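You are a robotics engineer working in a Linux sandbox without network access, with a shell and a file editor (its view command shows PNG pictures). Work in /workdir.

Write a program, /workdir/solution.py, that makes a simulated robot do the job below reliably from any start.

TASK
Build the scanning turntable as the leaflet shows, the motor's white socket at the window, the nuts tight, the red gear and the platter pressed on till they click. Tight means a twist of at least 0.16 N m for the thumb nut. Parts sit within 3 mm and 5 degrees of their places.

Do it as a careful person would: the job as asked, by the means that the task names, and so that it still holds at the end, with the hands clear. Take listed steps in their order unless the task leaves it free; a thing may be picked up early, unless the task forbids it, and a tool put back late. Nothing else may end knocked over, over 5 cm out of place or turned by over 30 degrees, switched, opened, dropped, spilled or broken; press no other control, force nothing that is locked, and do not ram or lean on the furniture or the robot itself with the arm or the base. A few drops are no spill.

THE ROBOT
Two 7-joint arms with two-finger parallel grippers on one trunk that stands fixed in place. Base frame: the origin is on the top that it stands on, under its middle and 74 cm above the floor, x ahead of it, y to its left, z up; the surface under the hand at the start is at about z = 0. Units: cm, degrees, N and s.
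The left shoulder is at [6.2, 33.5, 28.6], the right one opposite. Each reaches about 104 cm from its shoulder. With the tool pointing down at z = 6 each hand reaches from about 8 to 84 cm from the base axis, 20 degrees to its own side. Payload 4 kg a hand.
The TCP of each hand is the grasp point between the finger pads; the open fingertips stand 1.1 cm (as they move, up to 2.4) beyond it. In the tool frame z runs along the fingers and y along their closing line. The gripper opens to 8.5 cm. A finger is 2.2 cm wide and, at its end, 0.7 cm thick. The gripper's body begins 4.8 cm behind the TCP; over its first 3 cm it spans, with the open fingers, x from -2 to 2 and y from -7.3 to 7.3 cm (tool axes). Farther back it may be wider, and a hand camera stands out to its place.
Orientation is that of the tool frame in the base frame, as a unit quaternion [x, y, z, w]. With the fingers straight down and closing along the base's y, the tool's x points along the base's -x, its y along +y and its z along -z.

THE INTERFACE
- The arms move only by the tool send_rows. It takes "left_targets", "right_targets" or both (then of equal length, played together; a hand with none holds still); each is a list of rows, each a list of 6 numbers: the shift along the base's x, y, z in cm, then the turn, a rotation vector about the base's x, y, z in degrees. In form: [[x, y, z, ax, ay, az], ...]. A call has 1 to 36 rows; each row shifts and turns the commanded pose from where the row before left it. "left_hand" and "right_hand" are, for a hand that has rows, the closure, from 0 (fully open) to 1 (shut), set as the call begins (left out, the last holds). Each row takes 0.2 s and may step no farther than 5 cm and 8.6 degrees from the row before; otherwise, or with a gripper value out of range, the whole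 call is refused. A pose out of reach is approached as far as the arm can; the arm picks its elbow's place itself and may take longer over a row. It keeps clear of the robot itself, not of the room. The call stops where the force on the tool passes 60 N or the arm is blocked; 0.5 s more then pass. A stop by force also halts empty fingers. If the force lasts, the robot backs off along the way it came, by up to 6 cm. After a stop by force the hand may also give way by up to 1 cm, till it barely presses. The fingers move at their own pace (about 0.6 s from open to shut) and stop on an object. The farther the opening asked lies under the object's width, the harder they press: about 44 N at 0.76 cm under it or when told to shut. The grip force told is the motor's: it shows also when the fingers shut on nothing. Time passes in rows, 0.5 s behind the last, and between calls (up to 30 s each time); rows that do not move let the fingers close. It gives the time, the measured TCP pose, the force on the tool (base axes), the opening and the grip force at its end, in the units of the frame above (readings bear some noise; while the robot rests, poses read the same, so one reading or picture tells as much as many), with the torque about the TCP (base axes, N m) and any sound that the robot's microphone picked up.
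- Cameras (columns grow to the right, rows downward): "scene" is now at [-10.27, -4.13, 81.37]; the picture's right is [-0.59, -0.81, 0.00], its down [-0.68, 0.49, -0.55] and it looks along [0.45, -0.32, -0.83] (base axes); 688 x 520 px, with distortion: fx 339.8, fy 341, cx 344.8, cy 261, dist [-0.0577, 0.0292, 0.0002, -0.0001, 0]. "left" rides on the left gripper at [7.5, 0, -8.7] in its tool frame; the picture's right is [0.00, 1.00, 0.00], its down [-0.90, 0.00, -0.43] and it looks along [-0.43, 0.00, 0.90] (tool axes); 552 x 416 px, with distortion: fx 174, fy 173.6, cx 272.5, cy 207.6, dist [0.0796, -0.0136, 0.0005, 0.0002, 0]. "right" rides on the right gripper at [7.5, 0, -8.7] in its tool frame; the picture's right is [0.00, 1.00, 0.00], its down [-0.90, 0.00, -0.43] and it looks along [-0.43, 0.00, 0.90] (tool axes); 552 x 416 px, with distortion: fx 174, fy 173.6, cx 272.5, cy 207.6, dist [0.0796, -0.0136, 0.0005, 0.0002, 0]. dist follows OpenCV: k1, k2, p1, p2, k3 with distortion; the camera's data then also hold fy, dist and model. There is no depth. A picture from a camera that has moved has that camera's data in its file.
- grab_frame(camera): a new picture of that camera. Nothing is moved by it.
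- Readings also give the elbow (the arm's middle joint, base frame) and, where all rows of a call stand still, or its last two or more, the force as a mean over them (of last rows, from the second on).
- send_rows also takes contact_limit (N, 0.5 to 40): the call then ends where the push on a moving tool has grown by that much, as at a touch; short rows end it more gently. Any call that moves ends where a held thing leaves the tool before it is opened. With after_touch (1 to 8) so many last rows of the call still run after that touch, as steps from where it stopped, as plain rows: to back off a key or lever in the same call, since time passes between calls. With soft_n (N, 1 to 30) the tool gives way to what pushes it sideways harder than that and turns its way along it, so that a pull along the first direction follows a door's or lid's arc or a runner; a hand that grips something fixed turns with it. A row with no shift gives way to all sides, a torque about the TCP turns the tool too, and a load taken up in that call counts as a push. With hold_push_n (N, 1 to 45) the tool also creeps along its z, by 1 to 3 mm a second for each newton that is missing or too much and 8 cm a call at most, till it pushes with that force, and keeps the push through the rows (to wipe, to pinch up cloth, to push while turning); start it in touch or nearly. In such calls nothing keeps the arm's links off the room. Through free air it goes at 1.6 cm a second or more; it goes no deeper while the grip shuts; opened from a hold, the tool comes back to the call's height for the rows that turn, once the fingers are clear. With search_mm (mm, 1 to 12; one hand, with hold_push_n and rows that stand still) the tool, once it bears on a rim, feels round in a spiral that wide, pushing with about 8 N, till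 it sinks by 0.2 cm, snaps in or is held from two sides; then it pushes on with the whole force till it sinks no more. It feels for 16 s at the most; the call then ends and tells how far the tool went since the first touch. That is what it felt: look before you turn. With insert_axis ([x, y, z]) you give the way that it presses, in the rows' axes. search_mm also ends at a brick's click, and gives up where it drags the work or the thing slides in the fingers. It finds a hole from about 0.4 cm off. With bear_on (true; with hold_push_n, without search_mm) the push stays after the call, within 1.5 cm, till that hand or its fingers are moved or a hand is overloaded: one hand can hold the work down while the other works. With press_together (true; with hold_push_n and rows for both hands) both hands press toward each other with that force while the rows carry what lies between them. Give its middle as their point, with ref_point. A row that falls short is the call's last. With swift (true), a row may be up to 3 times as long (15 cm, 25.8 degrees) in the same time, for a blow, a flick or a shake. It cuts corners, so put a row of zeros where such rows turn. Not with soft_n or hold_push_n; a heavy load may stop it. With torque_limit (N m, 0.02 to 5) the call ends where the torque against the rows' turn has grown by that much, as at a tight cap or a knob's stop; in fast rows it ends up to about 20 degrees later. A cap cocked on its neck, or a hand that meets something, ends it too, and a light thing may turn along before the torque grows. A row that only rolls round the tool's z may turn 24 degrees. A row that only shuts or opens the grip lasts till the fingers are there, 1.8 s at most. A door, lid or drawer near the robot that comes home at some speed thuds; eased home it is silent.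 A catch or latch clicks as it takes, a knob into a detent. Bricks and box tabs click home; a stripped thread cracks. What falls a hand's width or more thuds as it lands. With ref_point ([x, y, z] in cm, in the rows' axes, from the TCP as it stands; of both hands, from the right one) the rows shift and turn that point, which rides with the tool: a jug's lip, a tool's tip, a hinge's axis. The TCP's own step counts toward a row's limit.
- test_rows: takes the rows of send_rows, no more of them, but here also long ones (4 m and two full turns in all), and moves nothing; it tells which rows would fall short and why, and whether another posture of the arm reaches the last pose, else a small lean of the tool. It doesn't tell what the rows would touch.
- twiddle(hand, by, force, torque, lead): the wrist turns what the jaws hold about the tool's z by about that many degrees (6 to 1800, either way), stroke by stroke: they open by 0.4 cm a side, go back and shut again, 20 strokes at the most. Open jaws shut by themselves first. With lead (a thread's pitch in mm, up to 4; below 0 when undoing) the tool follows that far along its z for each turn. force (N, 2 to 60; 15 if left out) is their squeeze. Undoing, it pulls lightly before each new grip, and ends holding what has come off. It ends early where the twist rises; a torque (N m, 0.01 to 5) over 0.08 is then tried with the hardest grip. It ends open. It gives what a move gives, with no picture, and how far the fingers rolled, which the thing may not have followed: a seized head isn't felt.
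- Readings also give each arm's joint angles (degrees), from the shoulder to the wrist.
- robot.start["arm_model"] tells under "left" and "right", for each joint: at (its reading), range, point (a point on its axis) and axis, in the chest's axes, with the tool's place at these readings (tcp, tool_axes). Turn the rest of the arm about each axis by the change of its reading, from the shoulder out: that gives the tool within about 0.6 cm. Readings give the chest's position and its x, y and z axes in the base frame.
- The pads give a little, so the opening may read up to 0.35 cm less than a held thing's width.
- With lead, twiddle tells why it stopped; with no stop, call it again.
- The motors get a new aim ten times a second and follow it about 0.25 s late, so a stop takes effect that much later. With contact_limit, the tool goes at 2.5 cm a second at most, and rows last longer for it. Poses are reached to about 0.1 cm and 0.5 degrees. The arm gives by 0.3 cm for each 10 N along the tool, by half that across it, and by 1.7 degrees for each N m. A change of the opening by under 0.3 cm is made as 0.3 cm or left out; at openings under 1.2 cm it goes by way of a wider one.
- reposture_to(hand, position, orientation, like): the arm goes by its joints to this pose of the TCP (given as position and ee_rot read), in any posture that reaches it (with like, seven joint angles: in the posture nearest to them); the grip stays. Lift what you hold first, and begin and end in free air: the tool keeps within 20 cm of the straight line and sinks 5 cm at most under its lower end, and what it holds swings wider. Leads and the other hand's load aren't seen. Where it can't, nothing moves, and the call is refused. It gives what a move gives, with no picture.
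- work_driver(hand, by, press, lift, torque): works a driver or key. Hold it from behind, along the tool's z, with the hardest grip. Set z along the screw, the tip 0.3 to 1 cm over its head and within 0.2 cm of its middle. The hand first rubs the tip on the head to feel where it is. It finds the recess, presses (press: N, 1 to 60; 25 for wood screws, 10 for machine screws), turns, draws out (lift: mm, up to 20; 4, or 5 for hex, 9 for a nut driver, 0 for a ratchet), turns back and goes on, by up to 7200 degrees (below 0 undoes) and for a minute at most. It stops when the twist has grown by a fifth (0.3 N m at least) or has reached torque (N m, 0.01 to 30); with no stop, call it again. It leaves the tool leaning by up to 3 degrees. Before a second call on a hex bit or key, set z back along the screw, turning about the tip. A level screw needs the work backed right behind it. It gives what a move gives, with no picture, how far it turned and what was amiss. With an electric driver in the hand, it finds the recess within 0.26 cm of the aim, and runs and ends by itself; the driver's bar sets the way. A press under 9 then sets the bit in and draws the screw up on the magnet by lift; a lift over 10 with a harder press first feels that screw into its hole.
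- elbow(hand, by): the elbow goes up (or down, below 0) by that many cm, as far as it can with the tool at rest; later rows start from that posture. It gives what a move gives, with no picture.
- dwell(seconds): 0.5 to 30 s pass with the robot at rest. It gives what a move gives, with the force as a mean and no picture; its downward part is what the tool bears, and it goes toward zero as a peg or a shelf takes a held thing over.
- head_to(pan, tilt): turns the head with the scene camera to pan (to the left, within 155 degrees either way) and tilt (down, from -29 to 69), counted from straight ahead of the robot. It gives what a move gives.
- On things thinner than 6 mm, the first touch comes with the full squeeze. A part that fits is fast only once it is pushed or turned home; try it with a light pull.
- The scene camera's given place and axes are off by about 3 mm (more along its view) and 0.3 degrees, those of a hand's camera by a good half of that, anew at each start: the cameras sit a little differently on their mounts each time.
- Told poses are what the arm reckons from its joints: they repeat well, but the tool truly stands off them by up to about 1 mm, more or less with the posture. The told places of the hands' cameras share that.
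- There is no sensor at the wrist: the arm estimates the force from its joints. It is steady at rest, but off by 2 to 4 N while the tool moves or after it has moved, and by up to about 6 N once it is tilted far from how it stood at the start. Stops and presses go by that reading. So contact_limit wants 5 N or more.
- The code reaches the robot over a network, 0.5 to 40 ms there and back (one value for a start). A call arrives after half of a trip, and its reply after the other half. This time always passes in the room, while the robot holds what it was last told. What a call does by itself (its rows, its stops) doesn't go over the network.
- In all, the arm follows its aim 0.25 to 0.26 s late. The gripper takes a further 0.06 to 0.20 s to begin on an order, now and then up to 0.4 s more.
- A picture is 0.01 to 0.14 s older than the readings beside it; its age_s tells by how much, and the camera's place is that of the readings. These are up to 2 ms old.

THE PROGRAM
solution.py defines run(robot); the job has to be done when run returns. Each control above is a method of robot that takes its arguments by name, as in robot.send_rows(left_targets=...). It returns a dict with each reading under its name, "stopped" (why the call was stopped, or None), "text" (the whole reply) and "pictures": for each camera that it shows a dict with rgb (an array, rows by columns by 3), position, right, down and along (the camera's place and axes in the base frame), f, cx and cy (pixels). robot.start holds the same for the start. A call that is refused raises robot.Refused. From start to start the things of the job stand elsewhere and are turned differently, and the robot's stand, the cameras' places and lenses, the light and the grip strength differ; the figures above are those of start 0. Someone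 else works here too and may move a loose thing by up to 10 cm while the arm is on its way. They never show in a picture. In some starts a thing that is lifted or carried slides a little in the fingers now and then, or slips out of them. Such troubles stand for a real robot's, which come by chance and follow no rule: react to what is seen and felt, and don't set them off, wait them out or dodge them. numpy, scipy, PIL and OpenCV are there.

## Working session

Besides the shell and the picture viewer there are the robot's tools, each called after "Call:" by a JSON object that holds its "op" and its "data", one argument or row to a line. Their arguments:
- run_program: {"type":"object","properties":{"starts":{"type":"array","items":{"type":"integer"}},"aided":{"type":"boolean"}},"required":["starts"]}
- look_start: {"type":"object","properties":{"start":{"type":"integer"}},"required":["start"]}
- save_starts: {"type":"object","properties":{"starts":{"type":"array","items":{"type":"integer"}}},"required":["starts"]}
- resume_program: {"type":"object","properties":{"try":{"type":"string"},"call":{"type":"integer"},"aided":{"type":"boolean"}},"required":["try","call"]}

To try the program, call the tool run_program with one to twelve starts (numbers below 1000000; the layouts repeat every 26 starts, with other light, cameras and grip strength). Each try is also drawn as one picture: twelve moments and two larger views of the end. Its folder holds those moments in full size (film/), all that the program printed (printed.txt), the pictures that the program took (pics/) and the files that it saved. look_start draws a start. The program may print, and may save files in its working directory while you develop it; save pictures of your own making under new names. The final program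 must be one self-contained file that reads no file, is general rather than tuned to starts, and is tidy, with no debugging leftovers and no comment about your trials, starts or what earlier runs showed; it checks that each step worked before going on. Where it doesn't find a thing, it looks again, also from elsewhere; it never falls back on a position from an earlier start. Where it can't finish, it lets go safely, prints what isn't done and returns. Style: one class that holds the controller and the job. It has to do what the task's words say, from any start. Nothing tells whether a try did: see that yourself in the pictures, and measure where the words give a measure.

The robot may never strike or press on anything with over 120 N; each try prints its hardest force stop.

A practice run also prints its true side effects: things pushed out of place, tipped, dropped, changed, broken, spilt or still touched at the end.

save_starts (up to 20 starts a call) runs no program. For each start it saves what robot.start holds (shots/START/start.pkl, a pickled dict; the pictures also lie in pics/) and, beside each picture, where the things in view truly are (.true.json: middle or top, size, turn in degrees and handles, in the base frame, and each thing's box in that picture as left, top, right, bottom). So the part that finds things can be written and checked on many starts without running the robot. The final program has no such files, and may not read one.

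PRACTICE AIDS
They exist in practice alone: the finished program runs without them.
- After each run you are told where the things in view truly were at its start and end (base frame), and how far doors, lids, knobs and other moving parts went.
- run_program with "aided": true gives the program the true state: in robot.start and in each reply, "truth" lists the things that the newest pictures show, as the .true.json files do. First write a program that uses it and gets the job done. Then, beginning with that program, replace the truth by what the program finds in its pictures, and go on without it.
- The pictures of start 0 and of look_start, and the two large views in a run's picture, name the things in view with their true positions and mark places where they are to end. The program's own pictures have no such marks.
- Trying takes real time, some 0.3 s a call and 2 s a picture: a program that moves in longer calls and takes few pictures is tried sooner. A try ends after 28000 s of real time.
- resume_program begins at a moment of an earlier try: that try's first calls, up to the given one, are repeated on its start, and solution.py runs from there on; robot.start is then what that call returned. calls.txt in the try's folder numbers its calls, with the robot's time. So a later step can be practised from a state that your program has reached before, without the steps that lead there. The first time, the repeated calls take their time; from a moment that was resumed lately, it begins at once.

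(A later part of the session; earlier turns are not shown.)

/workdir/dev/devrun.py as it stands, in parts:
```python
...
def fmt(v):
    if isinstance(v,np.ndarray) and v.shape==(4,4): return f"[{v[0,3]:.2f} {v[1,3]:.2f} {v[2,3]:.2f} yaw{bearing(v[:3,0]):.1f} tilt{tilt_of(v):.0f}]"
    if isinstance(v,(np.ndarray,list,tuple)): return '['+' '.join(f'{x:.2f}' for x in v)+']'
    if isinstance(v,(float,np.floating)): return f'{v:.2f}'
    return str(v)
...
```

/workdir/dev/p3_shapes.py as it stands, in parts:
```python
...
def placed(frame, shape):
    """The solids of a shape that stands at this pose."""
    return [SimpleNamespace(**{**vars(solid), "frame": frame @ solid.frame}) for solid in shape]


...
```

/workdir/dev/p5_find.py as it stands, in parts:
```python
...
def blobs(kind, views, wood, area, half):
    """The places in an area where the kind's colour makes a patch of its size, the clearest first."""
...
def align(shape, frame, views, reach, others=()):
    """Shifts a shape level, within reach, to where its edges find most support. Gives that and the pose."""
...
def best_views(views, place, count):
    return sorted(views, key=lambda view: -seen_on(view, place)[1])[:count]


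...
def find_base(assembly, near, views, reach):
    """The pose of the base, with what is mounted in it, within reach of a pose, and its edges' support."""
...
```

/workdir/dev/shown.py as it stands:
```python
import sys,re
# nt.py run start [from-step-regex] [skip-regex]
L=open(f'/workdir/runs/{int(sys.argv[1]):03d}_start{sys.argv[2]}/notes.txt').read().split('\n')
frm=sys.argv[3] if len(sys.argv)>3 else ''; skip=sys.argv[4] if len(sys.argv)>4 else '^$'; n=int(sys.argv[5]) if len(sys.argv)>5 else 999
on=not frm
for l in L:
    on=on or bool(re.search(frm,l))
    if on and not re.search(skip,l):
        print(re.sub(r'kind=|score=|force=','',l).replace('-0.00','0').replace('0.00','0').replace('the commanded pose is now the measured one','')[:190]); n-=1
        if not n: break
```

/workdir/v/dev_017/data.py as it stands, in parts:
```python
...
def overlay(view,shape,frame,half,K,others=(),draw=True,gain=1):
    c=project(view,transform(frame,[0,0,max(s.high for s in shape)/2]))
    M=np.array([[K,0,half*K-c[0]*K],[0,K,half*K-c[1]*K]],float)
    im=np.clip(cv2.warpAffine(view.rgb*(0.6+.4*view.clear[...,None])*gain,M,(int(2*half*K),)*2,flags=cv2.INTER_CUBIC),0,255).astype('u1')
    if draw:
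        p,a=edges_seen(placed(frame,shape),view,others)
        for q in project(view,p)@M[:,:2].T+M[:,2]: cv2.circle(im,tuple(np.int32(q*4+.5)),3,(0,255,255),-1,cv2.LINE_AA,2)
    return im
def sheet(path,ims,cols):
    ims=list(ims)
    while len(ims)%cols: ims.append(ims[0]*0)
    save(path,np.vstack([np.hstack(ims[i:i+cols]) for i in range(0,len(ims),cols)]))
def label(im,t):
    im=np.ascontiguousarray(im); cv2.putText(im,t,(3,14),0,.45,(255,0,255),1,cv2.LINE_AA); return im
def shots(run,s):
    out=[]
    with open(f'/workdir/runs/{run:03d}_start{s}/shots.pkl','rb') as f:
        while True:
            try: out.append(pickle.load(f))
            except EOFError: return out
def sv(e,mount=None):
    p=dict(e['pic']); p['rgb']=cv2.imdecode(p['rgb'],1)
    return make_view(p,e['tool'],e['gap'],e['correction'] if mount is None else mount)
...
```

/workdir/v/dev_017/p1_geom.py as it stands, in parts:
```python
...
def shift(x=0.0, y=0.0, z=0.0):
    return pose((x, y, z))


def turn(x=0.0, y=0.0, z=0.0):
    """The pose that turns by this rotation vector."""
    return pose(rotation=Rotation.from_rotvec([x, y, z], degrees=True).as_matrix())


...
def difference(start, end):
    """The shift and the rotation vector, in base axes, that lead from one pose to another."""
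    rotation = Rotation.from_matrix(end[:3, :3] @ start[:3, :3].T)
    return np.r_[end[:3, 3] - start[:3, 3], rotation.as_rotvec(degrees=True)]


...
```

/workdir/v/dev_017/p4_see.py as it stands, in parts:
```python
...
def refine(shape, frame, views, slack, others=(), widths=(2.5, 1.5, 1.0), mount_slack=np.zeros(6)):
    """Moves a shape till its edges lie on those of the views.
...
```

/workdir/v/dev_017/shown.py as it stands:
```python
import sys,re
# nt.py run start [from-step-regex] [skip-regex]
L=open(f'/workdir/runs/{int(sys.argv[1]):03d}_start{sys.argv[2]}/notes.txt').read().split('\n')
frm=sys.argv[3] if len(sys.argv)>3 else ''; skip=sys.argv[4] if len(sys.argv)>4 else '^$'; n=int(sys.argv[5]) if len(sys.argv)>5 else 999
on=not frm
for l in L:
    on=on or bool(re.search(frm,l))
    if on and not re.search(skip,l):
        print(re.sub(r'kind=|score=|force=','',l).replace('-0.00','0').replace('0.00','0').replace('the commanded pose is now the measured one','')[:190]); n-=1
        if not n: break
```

Call:
{"op": "run_program", "data": {
  "starts": [78,80,98,81,99,107,86,92],
  "aided": true
}}

```text
start 78: the program ran to its end; ended at 877 s after 723 calls; force stops 0; side effects: tt ring is still touched; picture: runs/018_start78/film.png
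truly, at the start (base frame, cm): turntable base middle [46.7, -16.7, 5.6], turned 0.0 degrees; turntable motor middle [34.5, -28.7, 4.3], turned 90.0 degrees; nylon spacer middle [59.2, -28.7, 2.1], turned 0.0 degrees; planet bearing middle [64.5, -28.7, 2.4], turned 0.0 degrees; planet gear middle [78.0, -32.7, 1.8], turned -118.0 degrees; nylon spacer middle [59.2, -23.9, 2.1], turned 0.0 degrees; planet bearing middle [64.5, -23.9, 2.4], turned 0.0 degrees; planet gear middle [71.7, -20.6, 1.8], turned 0.0 degrees; nylon spacer middle [59.2, -19.1, 2.1], turned 0.0 degrees; planet bearing middle [64.5, -19.1, 2.4], turned 0.0 degrees; planet gear middle [73.1, -9.9, 1.8], turned 90.0 degrees; ring gear middle [21.0, -25.5, 2.3], turned 0.0 degrees; gear bridge middle [61.7, -10.6, 1.9], turned 0.0 degrees; sun gear middle [34.9, -22.2, 2.6], turned 0.0 degrees; thumb nut middle [34.9, -36.7, 0.7], turned 65.0 degrees; thumb nut middle [45.1, -28.3, 1.9], turned -177.0 degrees
truly, at the end (base frame, cm): turntable base middle [46.2, -17.0, 5.6], turned -1.0 degrees; turntable motor middle [46.3, -17.2, 5.5], turned 0.0 degrees; nylon spacer middle [49.4, -18.8, 6.2], turned 107.0 degrees; planet bearing middle [49.4, -18.9, 7.0], turned 118.0 degrees; planet gear middle [49.4, -18.9, 7.3], turned -152.0 degrees; nylon spacer middle [43.0, -18.8, 6.2], turned -5.0 degrees; planet bearing middle [43.0, -18.8, 7.0], turned 1.0 degrees; planet gear middle [46.3, -13.2, 7.3], turned -109.0 degrees; nylon spacer middle [46.3, -13.2, 6.2], turned -74.0 degrees; planet bearing middle [46.3, -13.2, 7.0], turned -90.0 degrees; planet gear middle [42.9, -18.8, 7.5], turned 70.0 degrees; ring gear middle [22.5, -27.8, 2.4], turned -31.0 degrees; gear bridge middle [61.7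, -10.6, 1.9], turned 0.0 degrees; sun gear middle [46.3, -16.9, 7.8], turned 14.0 degrees; thumb nut middle [34.9, -36.7, 0.7], turned 65.0 degrees; thumb nut middle [45.1, -28.3, 1.9], turned -177.0 degrees
ring: the ring has slid in the fingers
ring: something is in the way of laying the ring down
ring: something is in the way of laying the ring down
ring: something is in the way of laying the ring down
ring: something is in the way of laying the ring down
ring: something is in the way of laying the ring down
ring: something is in the way of laying the ring down
Stopped: the ring could not be mounted. Not mounted: ring, bridge, nut, nut, nut, platter.
While withdrawing: something is in the way of laying the ring down

start 80: the program ran to its end; ended at 1095 s after 916 calls; force stops 0; side effects: none; picture: runs/018_start80/film.png
truly, at the start (base frame, cm): turntable base middle [41.2, 3.0, 5.6], turned 91.0 degrees; turntable motor middle [53.4, -9.1, 4.3], turned -179.0 degrees; nylon spacer middle [53.0, 15.6, 2.1], turned 91.0 degrees; planet bearing middle [52.9, 20.9, 2.4], turned 91.0 degrees; planet gear middle [52.8, 28.1, 1.8], turned 91.0 degrees; nylon spacer middle [48.2, 15.6, 2.1], turned 91.0 degrees; planet bearing middle [48.1, 20.9, 2.4], turned 91.0 degrees; planet gear middle [42.1, 28.5, 1.8], turned 22.0 degrees; nylon spacer middle [43.4, 15.5, 2.1], turned 91.0 degrees; planet bearing middle [43.3, 20.8, 2.4], turned 91.0 degrees; planet gear middle [33.2, 30.2, 1.8], turned 25.0 degrees; ring gear middle [50.4, -22.6, 2.3], turned 91.0 degrees; gear bridge middle [34.8, 17.9, 1.9], turned 91.0 degrees; sun gear middle [46.9, -8.8, 2.6], turned 91.0 degrees; thumb nut middle [62.0, -9.5, 0.7], turned 93.0 degrees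; thumb nut middle [54.2, 3.2, 1.9], turned 91.0 degrees
truly, at the end (base frame, cm): turntable base middle [41.0, 3.0, 5.6], turned 92.0 degrees; turntable motor middle [41.2, 3.0, 5.5], turned 92.0 degrees; nylon spacer middle [42.7, 6.2, 6.2], turned 88.0 degrees; planet bearing middle [42.7, 6.3, 7.0], turned 100.0 degrees; planet gear middle [42.9, -0.2, 7.3], turned 151.0 degrees; nylon spacer middle [42.9, -0.2, 6.2], turned 173.0 degrees; planet bearing middle [43.0, -0.2, 7.0], turned 141.0 degrees; planet gear middle [37.2, 2.9, 7.3], turned -49.0 degrees; nylon spacer middle [37.2, 2.8, 6.2], turned 62.0 degrees; planet bearing middle [37.2, 2.9, 7.0], turned 45.0 degrees; planet gear middle [42.7, 6.3, 7.3], turned 11.0 degrees; ring gear middle [40.9, 3.0, 7.7], turned 144.0 degrees; gear bridge middle [40.0, 3.0, 8.0], turned 92.0 degrees; sun gear middle [40.9, 3.0, 7.8], turned 124.0 degrees; thumb nut middle [62.0, -9.5, 0.7], turned 93.0 degrees; thumb nut middle [54.2, 3.2, 1.9], turned 91.0 degrees
ring: the ring has slid in the fingers
ring: the ring has slid in the fingers
The turntable is built.

start 98: the program ran to its end; ended at 1121 s after 932 calls; force stops 0; side effects: none; picture: runs/018_start98/film.png
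truly, at the start (base frame, cm): turntable base middle [36.8, -5.6, 5.6], turned 135.0 degrees; turntable motor middle [56.2, 1.7, 3.1], turned 30.0 degrees; nylon spacer middle [36.5, 11.7, 2.1], turned 135.0 degrees; planet bearing middle [32.7, 15.5, 2.4], turned 135.0 degrees; planet gear middle [28.2, 23.4, 1.8], turned -158.0 degrees; nylon spacer middle [33.1, 8.3, 2.1], turned 135.0 degrees; planet bearing middle [29.3, 12.1, 2.4], turned 135.0 degrees; planet gear middle [20.5, 13.2, 1.8], turned -38.0 degrees; nylon spacer middle [29.7, 4.9, 2.1], turned 135.0 degrees; planet bearing middle [26.0, 8.7, 2.4], turned 135.0 degrees; planet gear middle [12.4, 17.6, 1.5], turned -136.0 degrees; ring gear middle [61.2, -17.5, 2.3], turned 135.0 degrees; gear bridge middle [21.9, 0.7, 1.9], turned 135.0 degrees; sun gear middle [53.8, -9.1, 2.6], turned -73.0 degrees; thumb nut middle [50.3, -0.6, 1.9], turned 135.0 degrees; thumb nut middle [43.1, 8.7, 1.9], turned -165.0 degrees
truly, at the end (base frame, cm): turntable base middle [36.6, -5.7, 5.6], turned 133.0 degrees; turntable motor middle [36.7, -5.5, 5.5], turned 132.0 degrees; nylon spacer middle [35.7, -2.1, 6.2], turned 23.0 degrees; planet bearing middle [35.7, -2.1, 7.0], turned 12.0 degrees; planet gear middle [40.1, -6.8, 7.3], turned -80.0 degrees; nylon spacer middle [40.1, -6.8, 6.2], turned -148.0 degrees; planet bearing middle [40.1, -6.8, 7.0], turned -133.0 degrees; planet gear middle [33.9, -8.2, 7.3], turned -80.0 degrees; nylon spacer middle [33.8, -8.3, 6.2], turned 126.0 degrees; planet bearing middle [33.8, -8.2, 7.0], turned 103.0 degrees; ring gear middle [36.6, -5.7, 7.7], turned 150.0 degrees; gear bridge middle [35.8, -6.3, 8.0], turned 133.0 degrees; sun gear middle [36.5, -5.7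, 7.8], turned -56.0 degrees; thumb nut middle [50.3, -0.6, 1.9], turned 135.0 degrees; thumb nut middle [43.1, 8.7, 1.9], turned -165.0 degrees; thumb nut middle [38.4, 15.3, 1.9], turned -89.0 degrees
planet: the planet is no longer where it was seen
planet: the planet has slid in the fingers
ring: the ring has slid in the fingers
The turntable is built.

start 81: the program ran to its end; ended at 1337 s after 1069 calls; force stops 1, the hardest at 60 N; side effects: none; picture: runs/018_start81/film.png
truly, at the start (base frame, cm): turntable base middle [45.3, -17.7, 5.6], turned -2.0 degrees; turntable motor middle [32.8, -29.3, 4.3], turned 88.0 degrees; nylon spacer middle [57.5, -30.0, 2.1], turned -2.0 degrees; planet bearing middle [62.8, -30.1, 2.4], turned -2.0 degrees; planet gear middle [79.0, -27.3, 1.5], turned -69.0 degrees; nylon spacer middle [57.6, -25.2, 2.1], turned -2.0 degrees; planet bearing middle [62.9, -25.3, 2.4], turned -2.0 degrees; planet gear middle [69.6, -24.5, 1.8], turned 159.0 degrees; nylon spacer middle [57.7, -20.4, 2.1], turned -2.0 degrees; planet bearing middle [63.0, -20.5, 2.4], turned -2.0 degrees; planet gear middle [77.7, -9.8, 1.8], turned -99.0 degrees; ring gear middle [21.0, -27.9, 2.3], turned 4.0 degrees; gear bridge middle [60.5, -11.9, 1.9], turned -2.0 degrees; sun gear middle [33.4, -22.8, 2.6], turned -2.0 degrees; thumb nut middle [39.0, -30.5, 1.9], turned -2.0 degrees; thumb nut middle [45.0, -34.9, 1.2], turned -2.0 degrees
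truly, at the end (base frame, cm): turntable base middle [45.2, -17.5, 5.6], turned 1.0 degrees; turntable motor middle [45.1, -17.8, 5.5], turned -1.0 degrees; nylon spacer middle [48.4, -19.3, 6.2], turned 107.0 degrees; planet bearing middle [48.4, -19.4, 7.0], turned 134.0 degrees; planet gear middle [48.4, -19.3, 7.3], turned 59.0 degrees; nylon spacer middle [42.0, -19.4, 6.2], turned -3.0 degrees; planet bearing middle [41.9, -19.4, 7.0], turned -3.0 degrees; planet gear middle [45.1, -13.8, 7.3], turned 59.0 degrees; nylon spacer middle [45.1, -13.8, 6.2], turned -76.0 degrees; planet bearing middle [45.1, -13.8, 7.0], turned -91.0 degrees; planet gear middle [41.9, -19.4, 7.3], turned -100.0 degrees; ring gear middle [45.2, -17.5, 7.7], turned 90.0 degrees; gear bridge middle [45.1, -16.6, 8.0], turned 1.0 degrees; sun gear middle [45.1, -17.5, 7.8], turned 5.0 degrees; thumb nut middle [39.0, -30.5, 1.9], turned -2.0 degrees; thumb nut middle [45.0, -34.9, 1.2], turned -2.0 degrees
ring: the ring is no longer where it was seen
ring: the ring has slid in the fingers
ring: the ring slipped out of the fingers
ring: the ring slipped out of the fingers
platter: the platter did not go onto its seat
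The turntable is built.

start 99: the program ran to its end; ended at 70 s after 35 calls; force stops 0; side effects: none; picture: runs/018_start99/film.png
truly, at the start (base frame, cm): turntable base middle [45.0, -17.1, 5.6], turned 0.0 degrees; turntable motor middle [32.8, -29.1, 4.3], turned 90.0 degrees; nylon spacer middle [57.5, -29.1, 2.1], turned 0.0 degrees; planet bearing middle [62.8, -29.1, 2.4], turned 0.0 degrees; planet gear middle [75.4, -31.3, 1.8], turned -74.0 degrees; nylon spacer middle [57.5, -24.3, 2.1], turned 0.0 degrees; planet bearing middle [62.8, -24.3, 2.4], turned 0.0 degrees; planet gear middle [75.6, -20.3, 1.8], turned 65.0 degrees; nylon spacer middle [57.5, -19.5, 2.1], turned 0.0 degrees; planet bearing middle [62.8, -19.5, 2.4], turned 0.0 degrees; planet gear middle [71.7, -10.0, 1.8], turned 126.0 degrees; ring gear middle [19.3, -25.9, 2.3], turned 0.0 degrees; gear bridge middle [60.0, -11.0, 1.9], turned 0.0 degrees; sun gear middle [33.2, -22.6, 2.6], turned 0.0 degrees; thumb nut middle [35.1, -35.2, 0.7], turned -36.0 degrees; thumb nut middle [40.0, -36.1, 0.7], turned 146.0 degrees
truly, at the end (base frame, cm): turntable base middle [45.0, -17.1, 5.6], turned 0.0 degrees; turntable motor middle [32.8, -29.1, 4.3], turned 90.0 degrees; nylon spacer middle [57.5, -29.1, 2.1], turned 0.0 degrees; planet bearing middle [62.8, -29.1, 2.4], turned 0.0 degrees; planet gear middle [75.4, -31.3, 1.8], turned -74.0 degrees; nylon spacer middle [57.5, -24.3, 2.1], turned 0.0 degrees; planet bearing middle [62.8, -24.3, 2.4], turned 0.0 degrees; planet gear middle [75.6, -20.3, 1.8], turned 65.0 degrees; nylon spacer middle [57.5, -19.5, 2.1], turned 0.0 degrees; planet bearing middle [62.8, -19.5, 2.4], turned 0.0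 degrees; planet gear middle [71.7, -10.0, 1.8], turned 126.0 degrees; ring gear middle [19.3, -25.9, 2.3], turned 0.0 degrees; gear bridge middle [60.0, -11.0, 1.9], turned 0.0 degrees; sun gear middle [33.2, -22.6, 2.6], turned 0.0 degrees; thumb nut middle [35.1, -35.2, 0.7], turned -36.0 degrees; thumb nut middle [40.0, -36.1, 0.7], turned 146.0 degrees
Stopped: the base is not where it was seen. Not mounted: motor, sun, spacer, spacer, spacer, bearing, bearing, bearing, planet, planet, planet, ring, bridge, nut, nut, nut, platter.

start 107: the program ran to its end; ended at 124 s after 63 calls; force stops 0; side effects: none; picture: runs/018_start107/film.png
truly, at the start (base frame, cm): turntable base middle [45.3, -17.7, 5.6], turned -2.0 degrees; turntable motor middle [32.8, -29.3, 4.3], turned 88.0 degrees; nylon spacer middle [57.5, -30.0, 2.1], turned -2.0 degrees; planet bearing middle [62.8, -30.1, 2.4], turned -2.0 degrees; planet gear middle [79.0, -27.3, 1.5], turned -69.0 degrees; nylon spacer middle [57.6, -25.2, 2.1], turned -2.0 degrees; planet bearing middle [62.9, -25.3, 2.4], turned -2.0 degrees; planet gear middle [69.6, -24.5, 1.8], turned 159.0 degrees; nylon spacer middle [57.7, -20.4, 2.1], turned -2.0 degrees; planet bearing middle [63.0, -20.5, 2.4], turned -2.0 degrees; planet gear middle [77.7, -9.8, 1.8], turned -99.0 degrees; ring gear middle [21.0, -27.9, 2.3], turned 4.0 degrees; gear bridge middle [60.5, -11.9, 1.9], turned -2.0 degrees; sun gear middle [33.4, -22.8, 2.6], turned -2.0 degrees; thumb nut middle [39.0, -30.5, 1.9], turned -2.0 degrees; thumb nut middle [45.0, -34.9, 1.2], turned -2.0 degrees
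truly, at the end (base frame, cm): turntable base middle [45.3, -17.7, 5.6], turned -2.0 degrees; turntable motor middle [32.8, -29.3, 4.3], turned 88.0 degrees; nylon spacer middle [57.5, -30.0, 2.1], turned -2.0 degrees; planet bearing middle [62.8, -30.1, 2.4], turned -2.0 degrees; planet gear middle [79.0, -27.3, 1.5], turned -69.0 degrees; nylon spacer middle [57.6, -25.2, 2.1], turned -2.0 degrees; planet bearing middle [62.9, -25.3, 2.4], turned -2.0 degrees; planet gear middle [69.6, -24.5, 1.8], turned 159.0 degrees; nylon spacer middle [57.7, -20.4, 2.1], turned -2.0 degrees; planet bearing middle [63.0, -20.5, 2.4], turned -2.0 degrees; planet gear middle [77.7, -9.8, 1.8], turned -99.0 degrees; ring gear middle [21.0, -27.9, 2.3], turned 4.0 degrees; gear bridge middle [60.5, -11.9, 1.9], turned -2.0 degrees; sun gear middle [33.4, -22.8, 2.6], turned -2.0 degrees; thumb nut middle [39.0, -30.5, 1.9], turned -2.0 degrees; thumb nut middle [52.7, -27.3, 1.9], turned -123.0 degrees
The turntable is built.

start 86: the program ran to its end; ended at 372 s after 209 calls; force stops 0; side effects: none; picture: runs/018_start86/film.png
truly, at the start (base frame, cm): turntable base middle [44.9, -11.6, 5.6], turned -175.0 degrees; turntable motor middle [30.6, -31.7, 4.3], turned -11.0 degrees; nylon spacer middle [57.5, -29.1, 2.1], turned 0.0 degrees; planet bearing middle [62.8, -29.1, 2.4], turned 0.0 degrees; planet gear middle [73.7, -30.2, 1.8], turned 85.0 degrees; nylon spacer middle [57.5, -24.3, 2.1], turned 0.0 degrees; planet bearing middle [62.8, -24.3, 2.4], turned 0.0 degrees; planet gear middle [70.0, -20.9, 1.8], turned 0.0 degrees; nylon spacer middle [57.5, -19.5, 2.1], turned 0.0 degrees; planet bearing middle [62.8, -19.5, 2.4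], turned 0.0 degrees; planet gear middle [78.9, -12.6, 1.5], turned -85.0 degrees; ring gear middle [19.3, -25.9, 2.3], turned 0.0 degrees; gear bridge middle [60.0, -11.0, 1.9], turned 0.0 degrees; sun gear middle [33.2, -22.6, 2.6], turned 0.0 degrees; thumb nut middle [36.2, -28.6, 1.9], turned -126.0 degrees; thumb nut middle [41.8, -34.5, 1.2], turned 0.0 degrees
truly, at the end (base frame, cm): turntable base middle [44.9, -11.6, 5.6], turned -175.0 degrees; turntable motor middle [30.6, -31.7, 4.3], turned -11.0 degrees; nylon spacer middle [57.5, -29.1, 2.1], turned 0.0 degrees; planet bearing middle [62.8, -29.1, 2.4], turned 0.0 degrees; planet gear middle [73.7, -30.2, 1.8], turned 85.0 degrees; nylon spacer middle [57.5, -24.3, 2.1], turned 0.0 degrees; planet bearing middle [62.8, -24.3, 2.4], turned 0.0 degrees; planet gear middle [70.0, -20.9, 1.8], turned 0.0 degrees; nylon spacer middle [57.5, -19.5, 2.1], turned 0.0 degrees; planet bearing middle [62.8, -19.5, 2.4], turned 0.0 degrees; planet gear middle [78.9, -12.6, 1.5], turned -85.0 degrees; ring gear middle [19.3, -25.9, 2.3], turned 0.0 degrees; gear bridge middle [60.0, -11.0, 1.9], turned 0.0 degrees; sun gear middle [33.2, -22.6, 2.6], turned 0.0 degrees; thumb nut middle [36.2, -28.6, 1.9], turned -126.0 degrees; thumb nut middle [41.8, -34.5, 1.2], turned 0.0 degrees
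The turntable is built.

start 92: the program ran to its end; ended at 375 s after 209 calls; force stops 0; side effects: none; picture: runs/018_start92/film.png
truly, at the start (base frame, cm): turntable base middle [45.0, -17.1, 5.6], turned 0.0 degrees; turntable motor middle [31.2, -32.4, 4.3], turned 154.0 degrees; nylon spacer middle [57.5, -29.1, 2.1], turned 0.0 degrees; planet bearing middle [62.8, -29.1, 2.4], turned 0.0 degrees; planet gear middle [78.8, -30.9, 1.5], turned -3.0 degrees; nylon spacer middle [57.5, -24.3, 2.1], turned 0.0 degrees; planet bearing middle [62.8, -24.3, 2.4], turned 0.0 degrees; planet gear middle [70.0, -20.9, 1.8], turned 0.0 degrees; nylon spacer middle [57.5, -19.5, 2.1], turned 0.0 degrees; planet bearing middle [62.8, -19.5, 2.4], turned 0.0 degrees; planet gear middle [77.3, -11.5, 1.8], turned 129.0 degrees; ring gear middle [19.3, -25.9, 2.3], turned 0.0 degrees; gear bridge middle [59.4, -10.1, 1.9], turned 179.0 degrees; sun gear middle [30.7, -22.4, 2.6], turned -55.0 degrees; thumb nut middle [37.3, -34.1, 1.0], turned -162.0 degrees; thumb nut middle [44.3, -32.3, 1.9], turned 70.0 degrees
truly, at the end (base frame, cm): turntable base middle [45.0, -17.1, 5.6], turned 0.0 degrees; turntable motor middle [31.2, -32.4, 4.3], turned 154.0 degrees; nylon spacer middle [57.5, -29.1, 2.1], turned 0.0 degrees; planet bearing middle [62.8, -29.1, 2.4], turned 0.0 degrees; planet gear middle [78.8, -30.9, 1.5], turned -3.0 degrees; nylon spacer middle [57.5, -24.3, 2.1], turned 0.0 degrees; planet bearing middle [62.8, -24.3, 2.4], turned 0.0 degrees; planet gear middle [70.0, -20.9, 1.8], turned 0.0 degrees; nylon spacer middle [57.5, -19.5, 2.1], turned 0.0 degrees; planet bearing middle [62.8, -19.5, 2.4], turned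 0.0 degrees; planet gear middle [77.3, -11.5, 1.8], turned 129.0 degrees; ring gear middle [19.3, -25.9, 2.3], turned 0.0 degrees; gear bridge middle [59.4, -10.1, 1.9], turned 179.0 degrees; sun gear middle [30.7, -22.4, 2.6], turned -55.0 degrees; thumb nut middle [37.3, -34.1, 1.0], turned -162.0 degrees; thumb nut middle [44.3, -32.3, 1.9], turned 70.0 degrees
The turntable is built.
```

```bash
cd /workdir/dev; for s in 80 98 81; do echo "--- $s"; grep TRIAL ../runs/018_start$s/notes.txt | sed -E 's/.*strat=([0-9]) mag=([0-9.]+) yaw=([-0-9.]+) foot=([0-9.]+).*stop=(.).*/s\1 m\2 y\3 f\4\5/' | paste - - - ; done; for s in 99 107 86 92; do echo "--- $s"; python3 shown.py 18 $s '' 'elbow|reposture|base ' 16 | cut -c1-170; done
```

```text
--- 80
s0 m0.00 y0 f5.43F	s1 m0.00 y0 f5.44F	s2 m0.00 y0 f5.66F
s0 m0.10 y0 f5.71T	s1 m0.10 y0 f5.68T	s2 m0.10 y0 f5.36F
s0 m0.20 y0 f5.93T	s1 m0.20 y0 f6.22T	s2 m0.20 y0 f6.24T
s0 m0.00 y1.53 f5.46F	s1 m0.00 y1.53 f5.47F	s2 m0.00 y1.53 f5.79T
s0 m0.10 y-1.42 f5.50F	s1 m0.10 y-1.42 f5.40F	s2 m0.10 y-1.42 f5.38F
s0 m0.20 y3.25 f6.11T	s1 m0.20 y3.25 f6.15T	s2 m0.20 y3.25 f6.05T
--- 98
s0 m0.00 y0 f6.20T	s1 m0.00 y0 f6.24T	s2 m0.00 y0 f5.59F
s0 m0.10 y0 f5.48F	s1 m0.10 y0 f6.19T	s2 m0.10 y0 f5.65T
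s0 m0.20 y0 f5.46F	s1 m0.20 y0 f6.04T	s2 m0.20 y0 f5.41F
s0 m0.00 y-0.37 f5.41F	s1 m0.00 y-0.37 f5.50T	s2 m0.00 y-0.37 f5.62T
s0 m0.10 y-1.08 f6.12T	s1 m0.10 y-1.08 f5.42F	s2 m0.10 y-1.08 f6.30T
s0 m0.20 y-1.05 f6.15T	s1 m0.20 y-1.05 f6.37T	s2 m0.20 y-1.05 f6.18T
--- 81
s0 m0.00 y0 f5.85T	s1 m0.00 y0 f5.64T	s2 m0.00 y0 f5.56T
s0 m0.10 y0 f5.38F	s1 m0.10 y0 f5.86T	s2 m0.10 y0 f5.99T
s0 m0.20 y0 f5.83T	s1 m0.20 y0 f5.94T	s2 m0.20 y0 f5.41F
s0 m0.00 y-1.74 f5.41F	s1 m0.00 y-1.74 f5.39F	s2 m0.00 y-1.74 f5.40F
s0 m0.10 y-3.45 f5.41F	s1 m0.10 y-3.45 f5.77T	s2 m0.10 y-3.45 f5.78T
s0 m0.20 y2.64 f6.33T	s1 m0.20 y2.64 f6.26T	s2 m0.20 y2.64 f5.82T
--- 99
58 c33 #13 survey found= corr=[0 0 0 0 0 0] base=None
70 c35 #13 end 

--- 107
58 c33 #13 survey found=pla1.1/1.0 rin1.0/0.8 bri0.9/0.7 mot1.0/0.9 sun1.2/0.8 pla1.1/0.9 pla1.1/0.9 pla1.1/0.8 nut1.1/0.9 nut1.1/1.0 nut0.7/0.6 bea1.1/0.9 bea1.0/0.9 bea
58 c33 #13 === nut 
84 c39 #16 inspect nut 0.58 colour=0.68 frame=[45.02 -34.12 1.21 yaw-2.0 tilt90] true=d[0.01 -0.08 -0.01]tilt90yaw-2.0
84 c39 #16 relay way=[-48.00 0.35 0] pick=[44.92 -37.12 2.71 yaw-92.0 tilt138] put=[52.71 -28.79 4.22 yaw90.0 tilt132]
90 c42 #17 last look nut 0.46 moved=[-0.10 0]
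97 c48 #17 grip nut gap=2.40 off=[-0.04 -0.03 -0.02]
118 c61 #20 inspect nut 1.05 colour=0.99 frame=[52.65 -27.26 1.20 yaw0.0 tilt0] true=d[0.05 -0.04 0]tilt0yaw-123.0
118 c61 #20 === nut 
118 c61 #20 === nut 
124 c63 #20 end 

--- 86
55 c33 #13 survey found=pla1.3/1.0 rin1.1/0.8 bri1.0/0.7 mot1.0/1.0 sun1.1/0.8 pla1.2/0.9 pla1.1/0.8 pla1.0/1.0 nut1.2/1.0 nut1.2/0.9 nut0.9/0.7 bea1.1/0.9 bea1.1/0.9 bea
55 c33 #13 === nut 
79 c39 #16 TROUBLE what=the nut is no longer where it was seen
101 c59 #26 survey found=pla1.3/1.0 rin1.0/0.8 bri1.0/0.7 mot1.1/1.0 sun1.1/0.8 pla1.2/0.9 pla1.1/0.8 pla1.0/0.9 nut1.2/1.0 nut1.2/0.9 nut0.8/0.5 bea1.1/0.9 bea1.1/0.8 be
124 c65 #29 TROUBLE what=the nut is no longer where it was seen
147 c85 #39 survey found=pla1.3/1.0 rin1.1/0.8 bri1.0/0.7 mot1.1/1.0 sun1.0/0.8 pla1.2/0.9 pla1.2/0.8 pla1.0/0.9 nut1.2/0.9 nut1.2/0.9 nut0.8/0.5 bea1.1/0.9 bea1.1/0.8 be
171 c91 #42 TROUBLE what=the nut is no longer where it was seen
171 c91 #42 === nut 
178 c97 #45 TROUBLE what=the nut is no longer where it was seen
201 c117 #55 survey found=pla1.3/1.0 rin1.1/0.8 bri1.0/0.7 mot1.1/1.0 sun1.0/0.8 pla1.2/0.9 pla1.2/0.9 pla1.0/1.0 nut1.2/1.0 nut1.2/0.9 nut0.9/0.5 bea1.1/0.9 bea1.0/0.9 b
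224 c123 #58 TROUBLE what=the nut is no longer where it was seen
246 c143 #68 survey found=pla1.3/1.0 rin1.0/0.8 bri1.0/0.7 mot1.0/1.0 sun1.0/0.8 pla1.2/0.9 pla1.0/1.0 pla1.1/0.8 nut1.2/1.0 nut1.2/0.9 nut0.8/0.5 bea1.1/0.9 bea1.0/0.9 b
270 c149 #71 TROUBLE what=the nut is no longer where it was seen
270 c149 #71 === nut 
275 c155 #74 TROUBLE what=the nut is no longer where it was seen
299 c175 #84 survey found=pla1.3/1.0 rin1.1/0.8 bri1.0/0.7 mot1.1/1.0 sun1.0/0.8 pla1.2/0.9 pla1.2/0.8 pla1.0/0.9 nut1.2/1.0 nut1.2/0.9 nut0.9/0.5 bea1.1/0.9 bea1.1/0.9 b
--- 92
57 c33 #13 survey found=pla1.3/1.0 rin1.0/0.8 bri1.1/0.7 mot1.1/0.9 sun1.1/0.8 pla1.2/0.9 pla1.1/0.9 pla1.1/0.8 nut1.2/0.9 nut0.7/0.9 nut0.8/0.7 bea1.1/0.9 bea1.1/0.8 bea
57 c33 #13 === nut 
84 c39 #16 TROUBLE what=the nut is no longer where it was seen
105 c59 #26 survey found=pla1.3/1.0 rin1.0/0.8 bri1.1/0.7 mot1.1/0.9 sun1.1/0.8 pla1.1/0.9 pla1.1/0.9 pla1.1/0.8 nut1.2/0.9 nut0.7/0.9 nut0.9/0.5 bea1.1/0.9 bea1.1/0.9 be
129 c65 #29 TROUBLE what=the nut is no longer where it was seen
150 c85 #39 survey found=pla1.3/1.0 rin1.0/0.8 bri1.0/0.7 mot1.1/0.9 sun1.1/0.8 pla1.1/0.9 pla1.1/0.9 pla1.1/0.8 nut1.2/0.9 nut0.6/0.9 nut0.9/0.5 bea1.1/0.9 bea1.1/0.9 be
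175 c91 #42 TROUBLE what=the nut is no longer where it was seen
175 c91 #42 === nut 
182 c97 #45 TROUBLE what=the nut is no longer where it was seen
204 c117 #55 survey found=pla1.3/1.0 rin1.0/0.8 bri1.0/0.7 mot1.2/0.9 sun1.1/0.8 pla1.1/0.9 pla1.1/0.9 pla1.1/0.8 nut1.2/0.9 nut0.6/0.9 nut0.9/0.5 bea1.1/0.9 bea1.0/0.9 b
229 c123 #58 TROUBLE what=the nut is no longer where it was seen
251 c143 #68 survey found=pla1.3/1.0 rin1.0/0.8 bri1.0/0.7 mot1.1/0.9 sun1.1/0.8 pla1.1/0.9 pla1.1/0.9 pla1.1/0.9 nut1.2/0.9 nut0.6/0.9 nut0.8/0.5 bea1.1/0.9 bea1.1/0.9 b
274 c149 #71 TROUBLE what=the nut is no longer where it was seen
274 c149 #71 === nut 
279 c155 #74 TROUBLE what=the nut is no longer where it was seen
303 c175 #84 survey found=pla1.3/1.0 rin1.0/0.8 bri1.1/0.7 mot1.1/0.9 sun1.1/0.8 pla1.1/0.9 pla1.1/0.9 pla1.1/0.8 nut1.2/0.9 nut0.6/0.9 nut0.8/0.5 bea1.1/0.9 bea1.1/0.9 b
```

```bash
cd /workdir/dev; cat > t20.py <<'E'
from t18 import *
A=shots(18,99); print(len(A),[round(a['time']) for a in A])
ims=[label(cv2.resize(sv(a,np.eye(4)).rgb.astype('u1'),None,fx=.6,fy=.6),str(i)) for i,a in enumerate(A) if i in(2,7,10,11,12,13)]
vs=[sv(a,np.eye(4)) for a in A[:10]]; b=A[11]['board']; print(devrun.fmt(b),[(round(s,2),p.round(1)) for s,p in blobs('base',vs,A[11]['wood'],b,BOARD_HALF)])
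sheet('../v/a.png',ims,3)
E
python3 t20.py
```

```text
14 [24, 26, 28, 30, 32, 35, 36, 38, 40, 42, 46, 49, 53, 58]
[45.42 -19.34 1.20 yaw-0.0 tilt0] [(np.float32(0.86), array([ 45.4, -16.9,   5.7]))]
```

View /workdir/v/a.png

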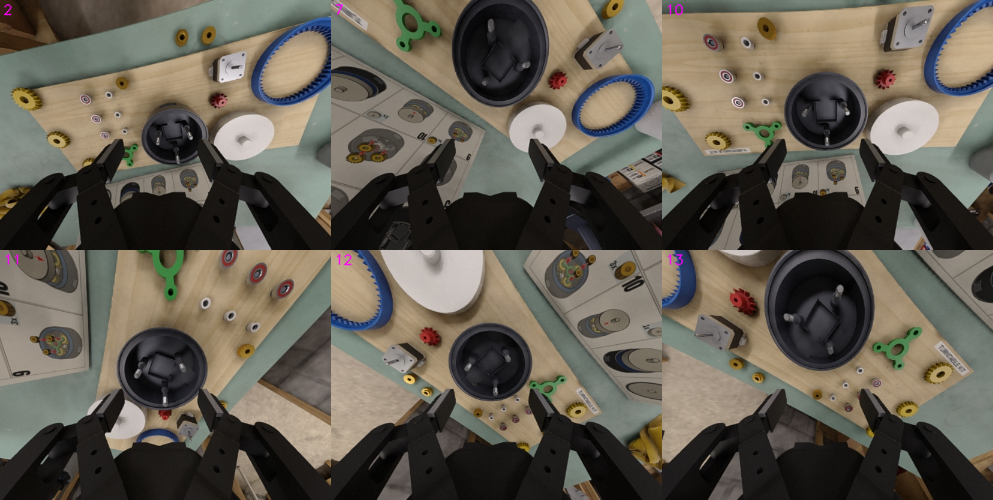

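```bash
cd /workdir/dev; cat > t20.py <<'E'
from t18 import *
A=shots(18,99); I=np.eye(4); V=[sv(a,I) for a in A]; vs=V[10:14]; B=SHAPES['base']; near=shift(45.4,-16.9,1.2)
sc,F=align(B[:1],near,vs,3); print(round(sc,2),devrun.fmt(F))
F,sc,_=refine(B[:3],F,vs,(.5,.5,0,0,0,0)); print(round(sc,2),devrun.fmt(F))
print([round(align(B[3:],F@turn(z=y),vs,.05,placed(F,B[:3]))[0],2) for y in range(0,120,6)])
G,sc=find_base(B,near,vs,3); print(round(sc,2),devrun.fmt(G))
for S in (G,shift(45,-17.1,1.2)):
    H,sc,M=refine(B,S,vs+best_views(V[:10],near[:3,3]+4.5*UP,4),(1,1,.02,.1,.1,3),(),(4,3,2,1.5,1,1),(0.2,0.2,0.3,0.2,0.2,0.2)); print(round(sc,2),devrun.fmt(H),difference(I,M).round(2))
sheet('../v/a.png',[overlay(v,B,S,75,2,gain=1.6) for v in vs],4)
E
python3 t20.py
```

```text
0.38 [44.65 -17.40 1.20 yaw0.0 tilt0]
0.43 [44.68 -17.34 1.20 yaw0.0 tilt0]
[np.float64(0.23), np.float64(0.1), np.float64(0.09), np.float64(0.03), np.float64(0.02), np.float64(0.05), np.float64(-0.0), np.float64(0.0), np.float64(0.01), np.float64(0.01), np.float64(0.04), np.float64(0.06), np.float64(0.07), np.float64(0.09), np.float64(0.09), np.float64(0.08), np.float64(0.09), np.float64(0.06), np.float64(0.08), np.float64(0.08)]
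0.34 [44.67 -17.33 1.20 yaw0.2 tilt0]
0.27 [44.67 -17.27 1.20 yaw0.1 tilt0] [ 0.07  0.15 -0.1   0.17 -0.04 -0.12]
0.57 [45.02 -17.16 1.20 yaw-0.1 tilt0] [ 0.31  0.19 -0.11 -0.07  0.16  0.07]
```

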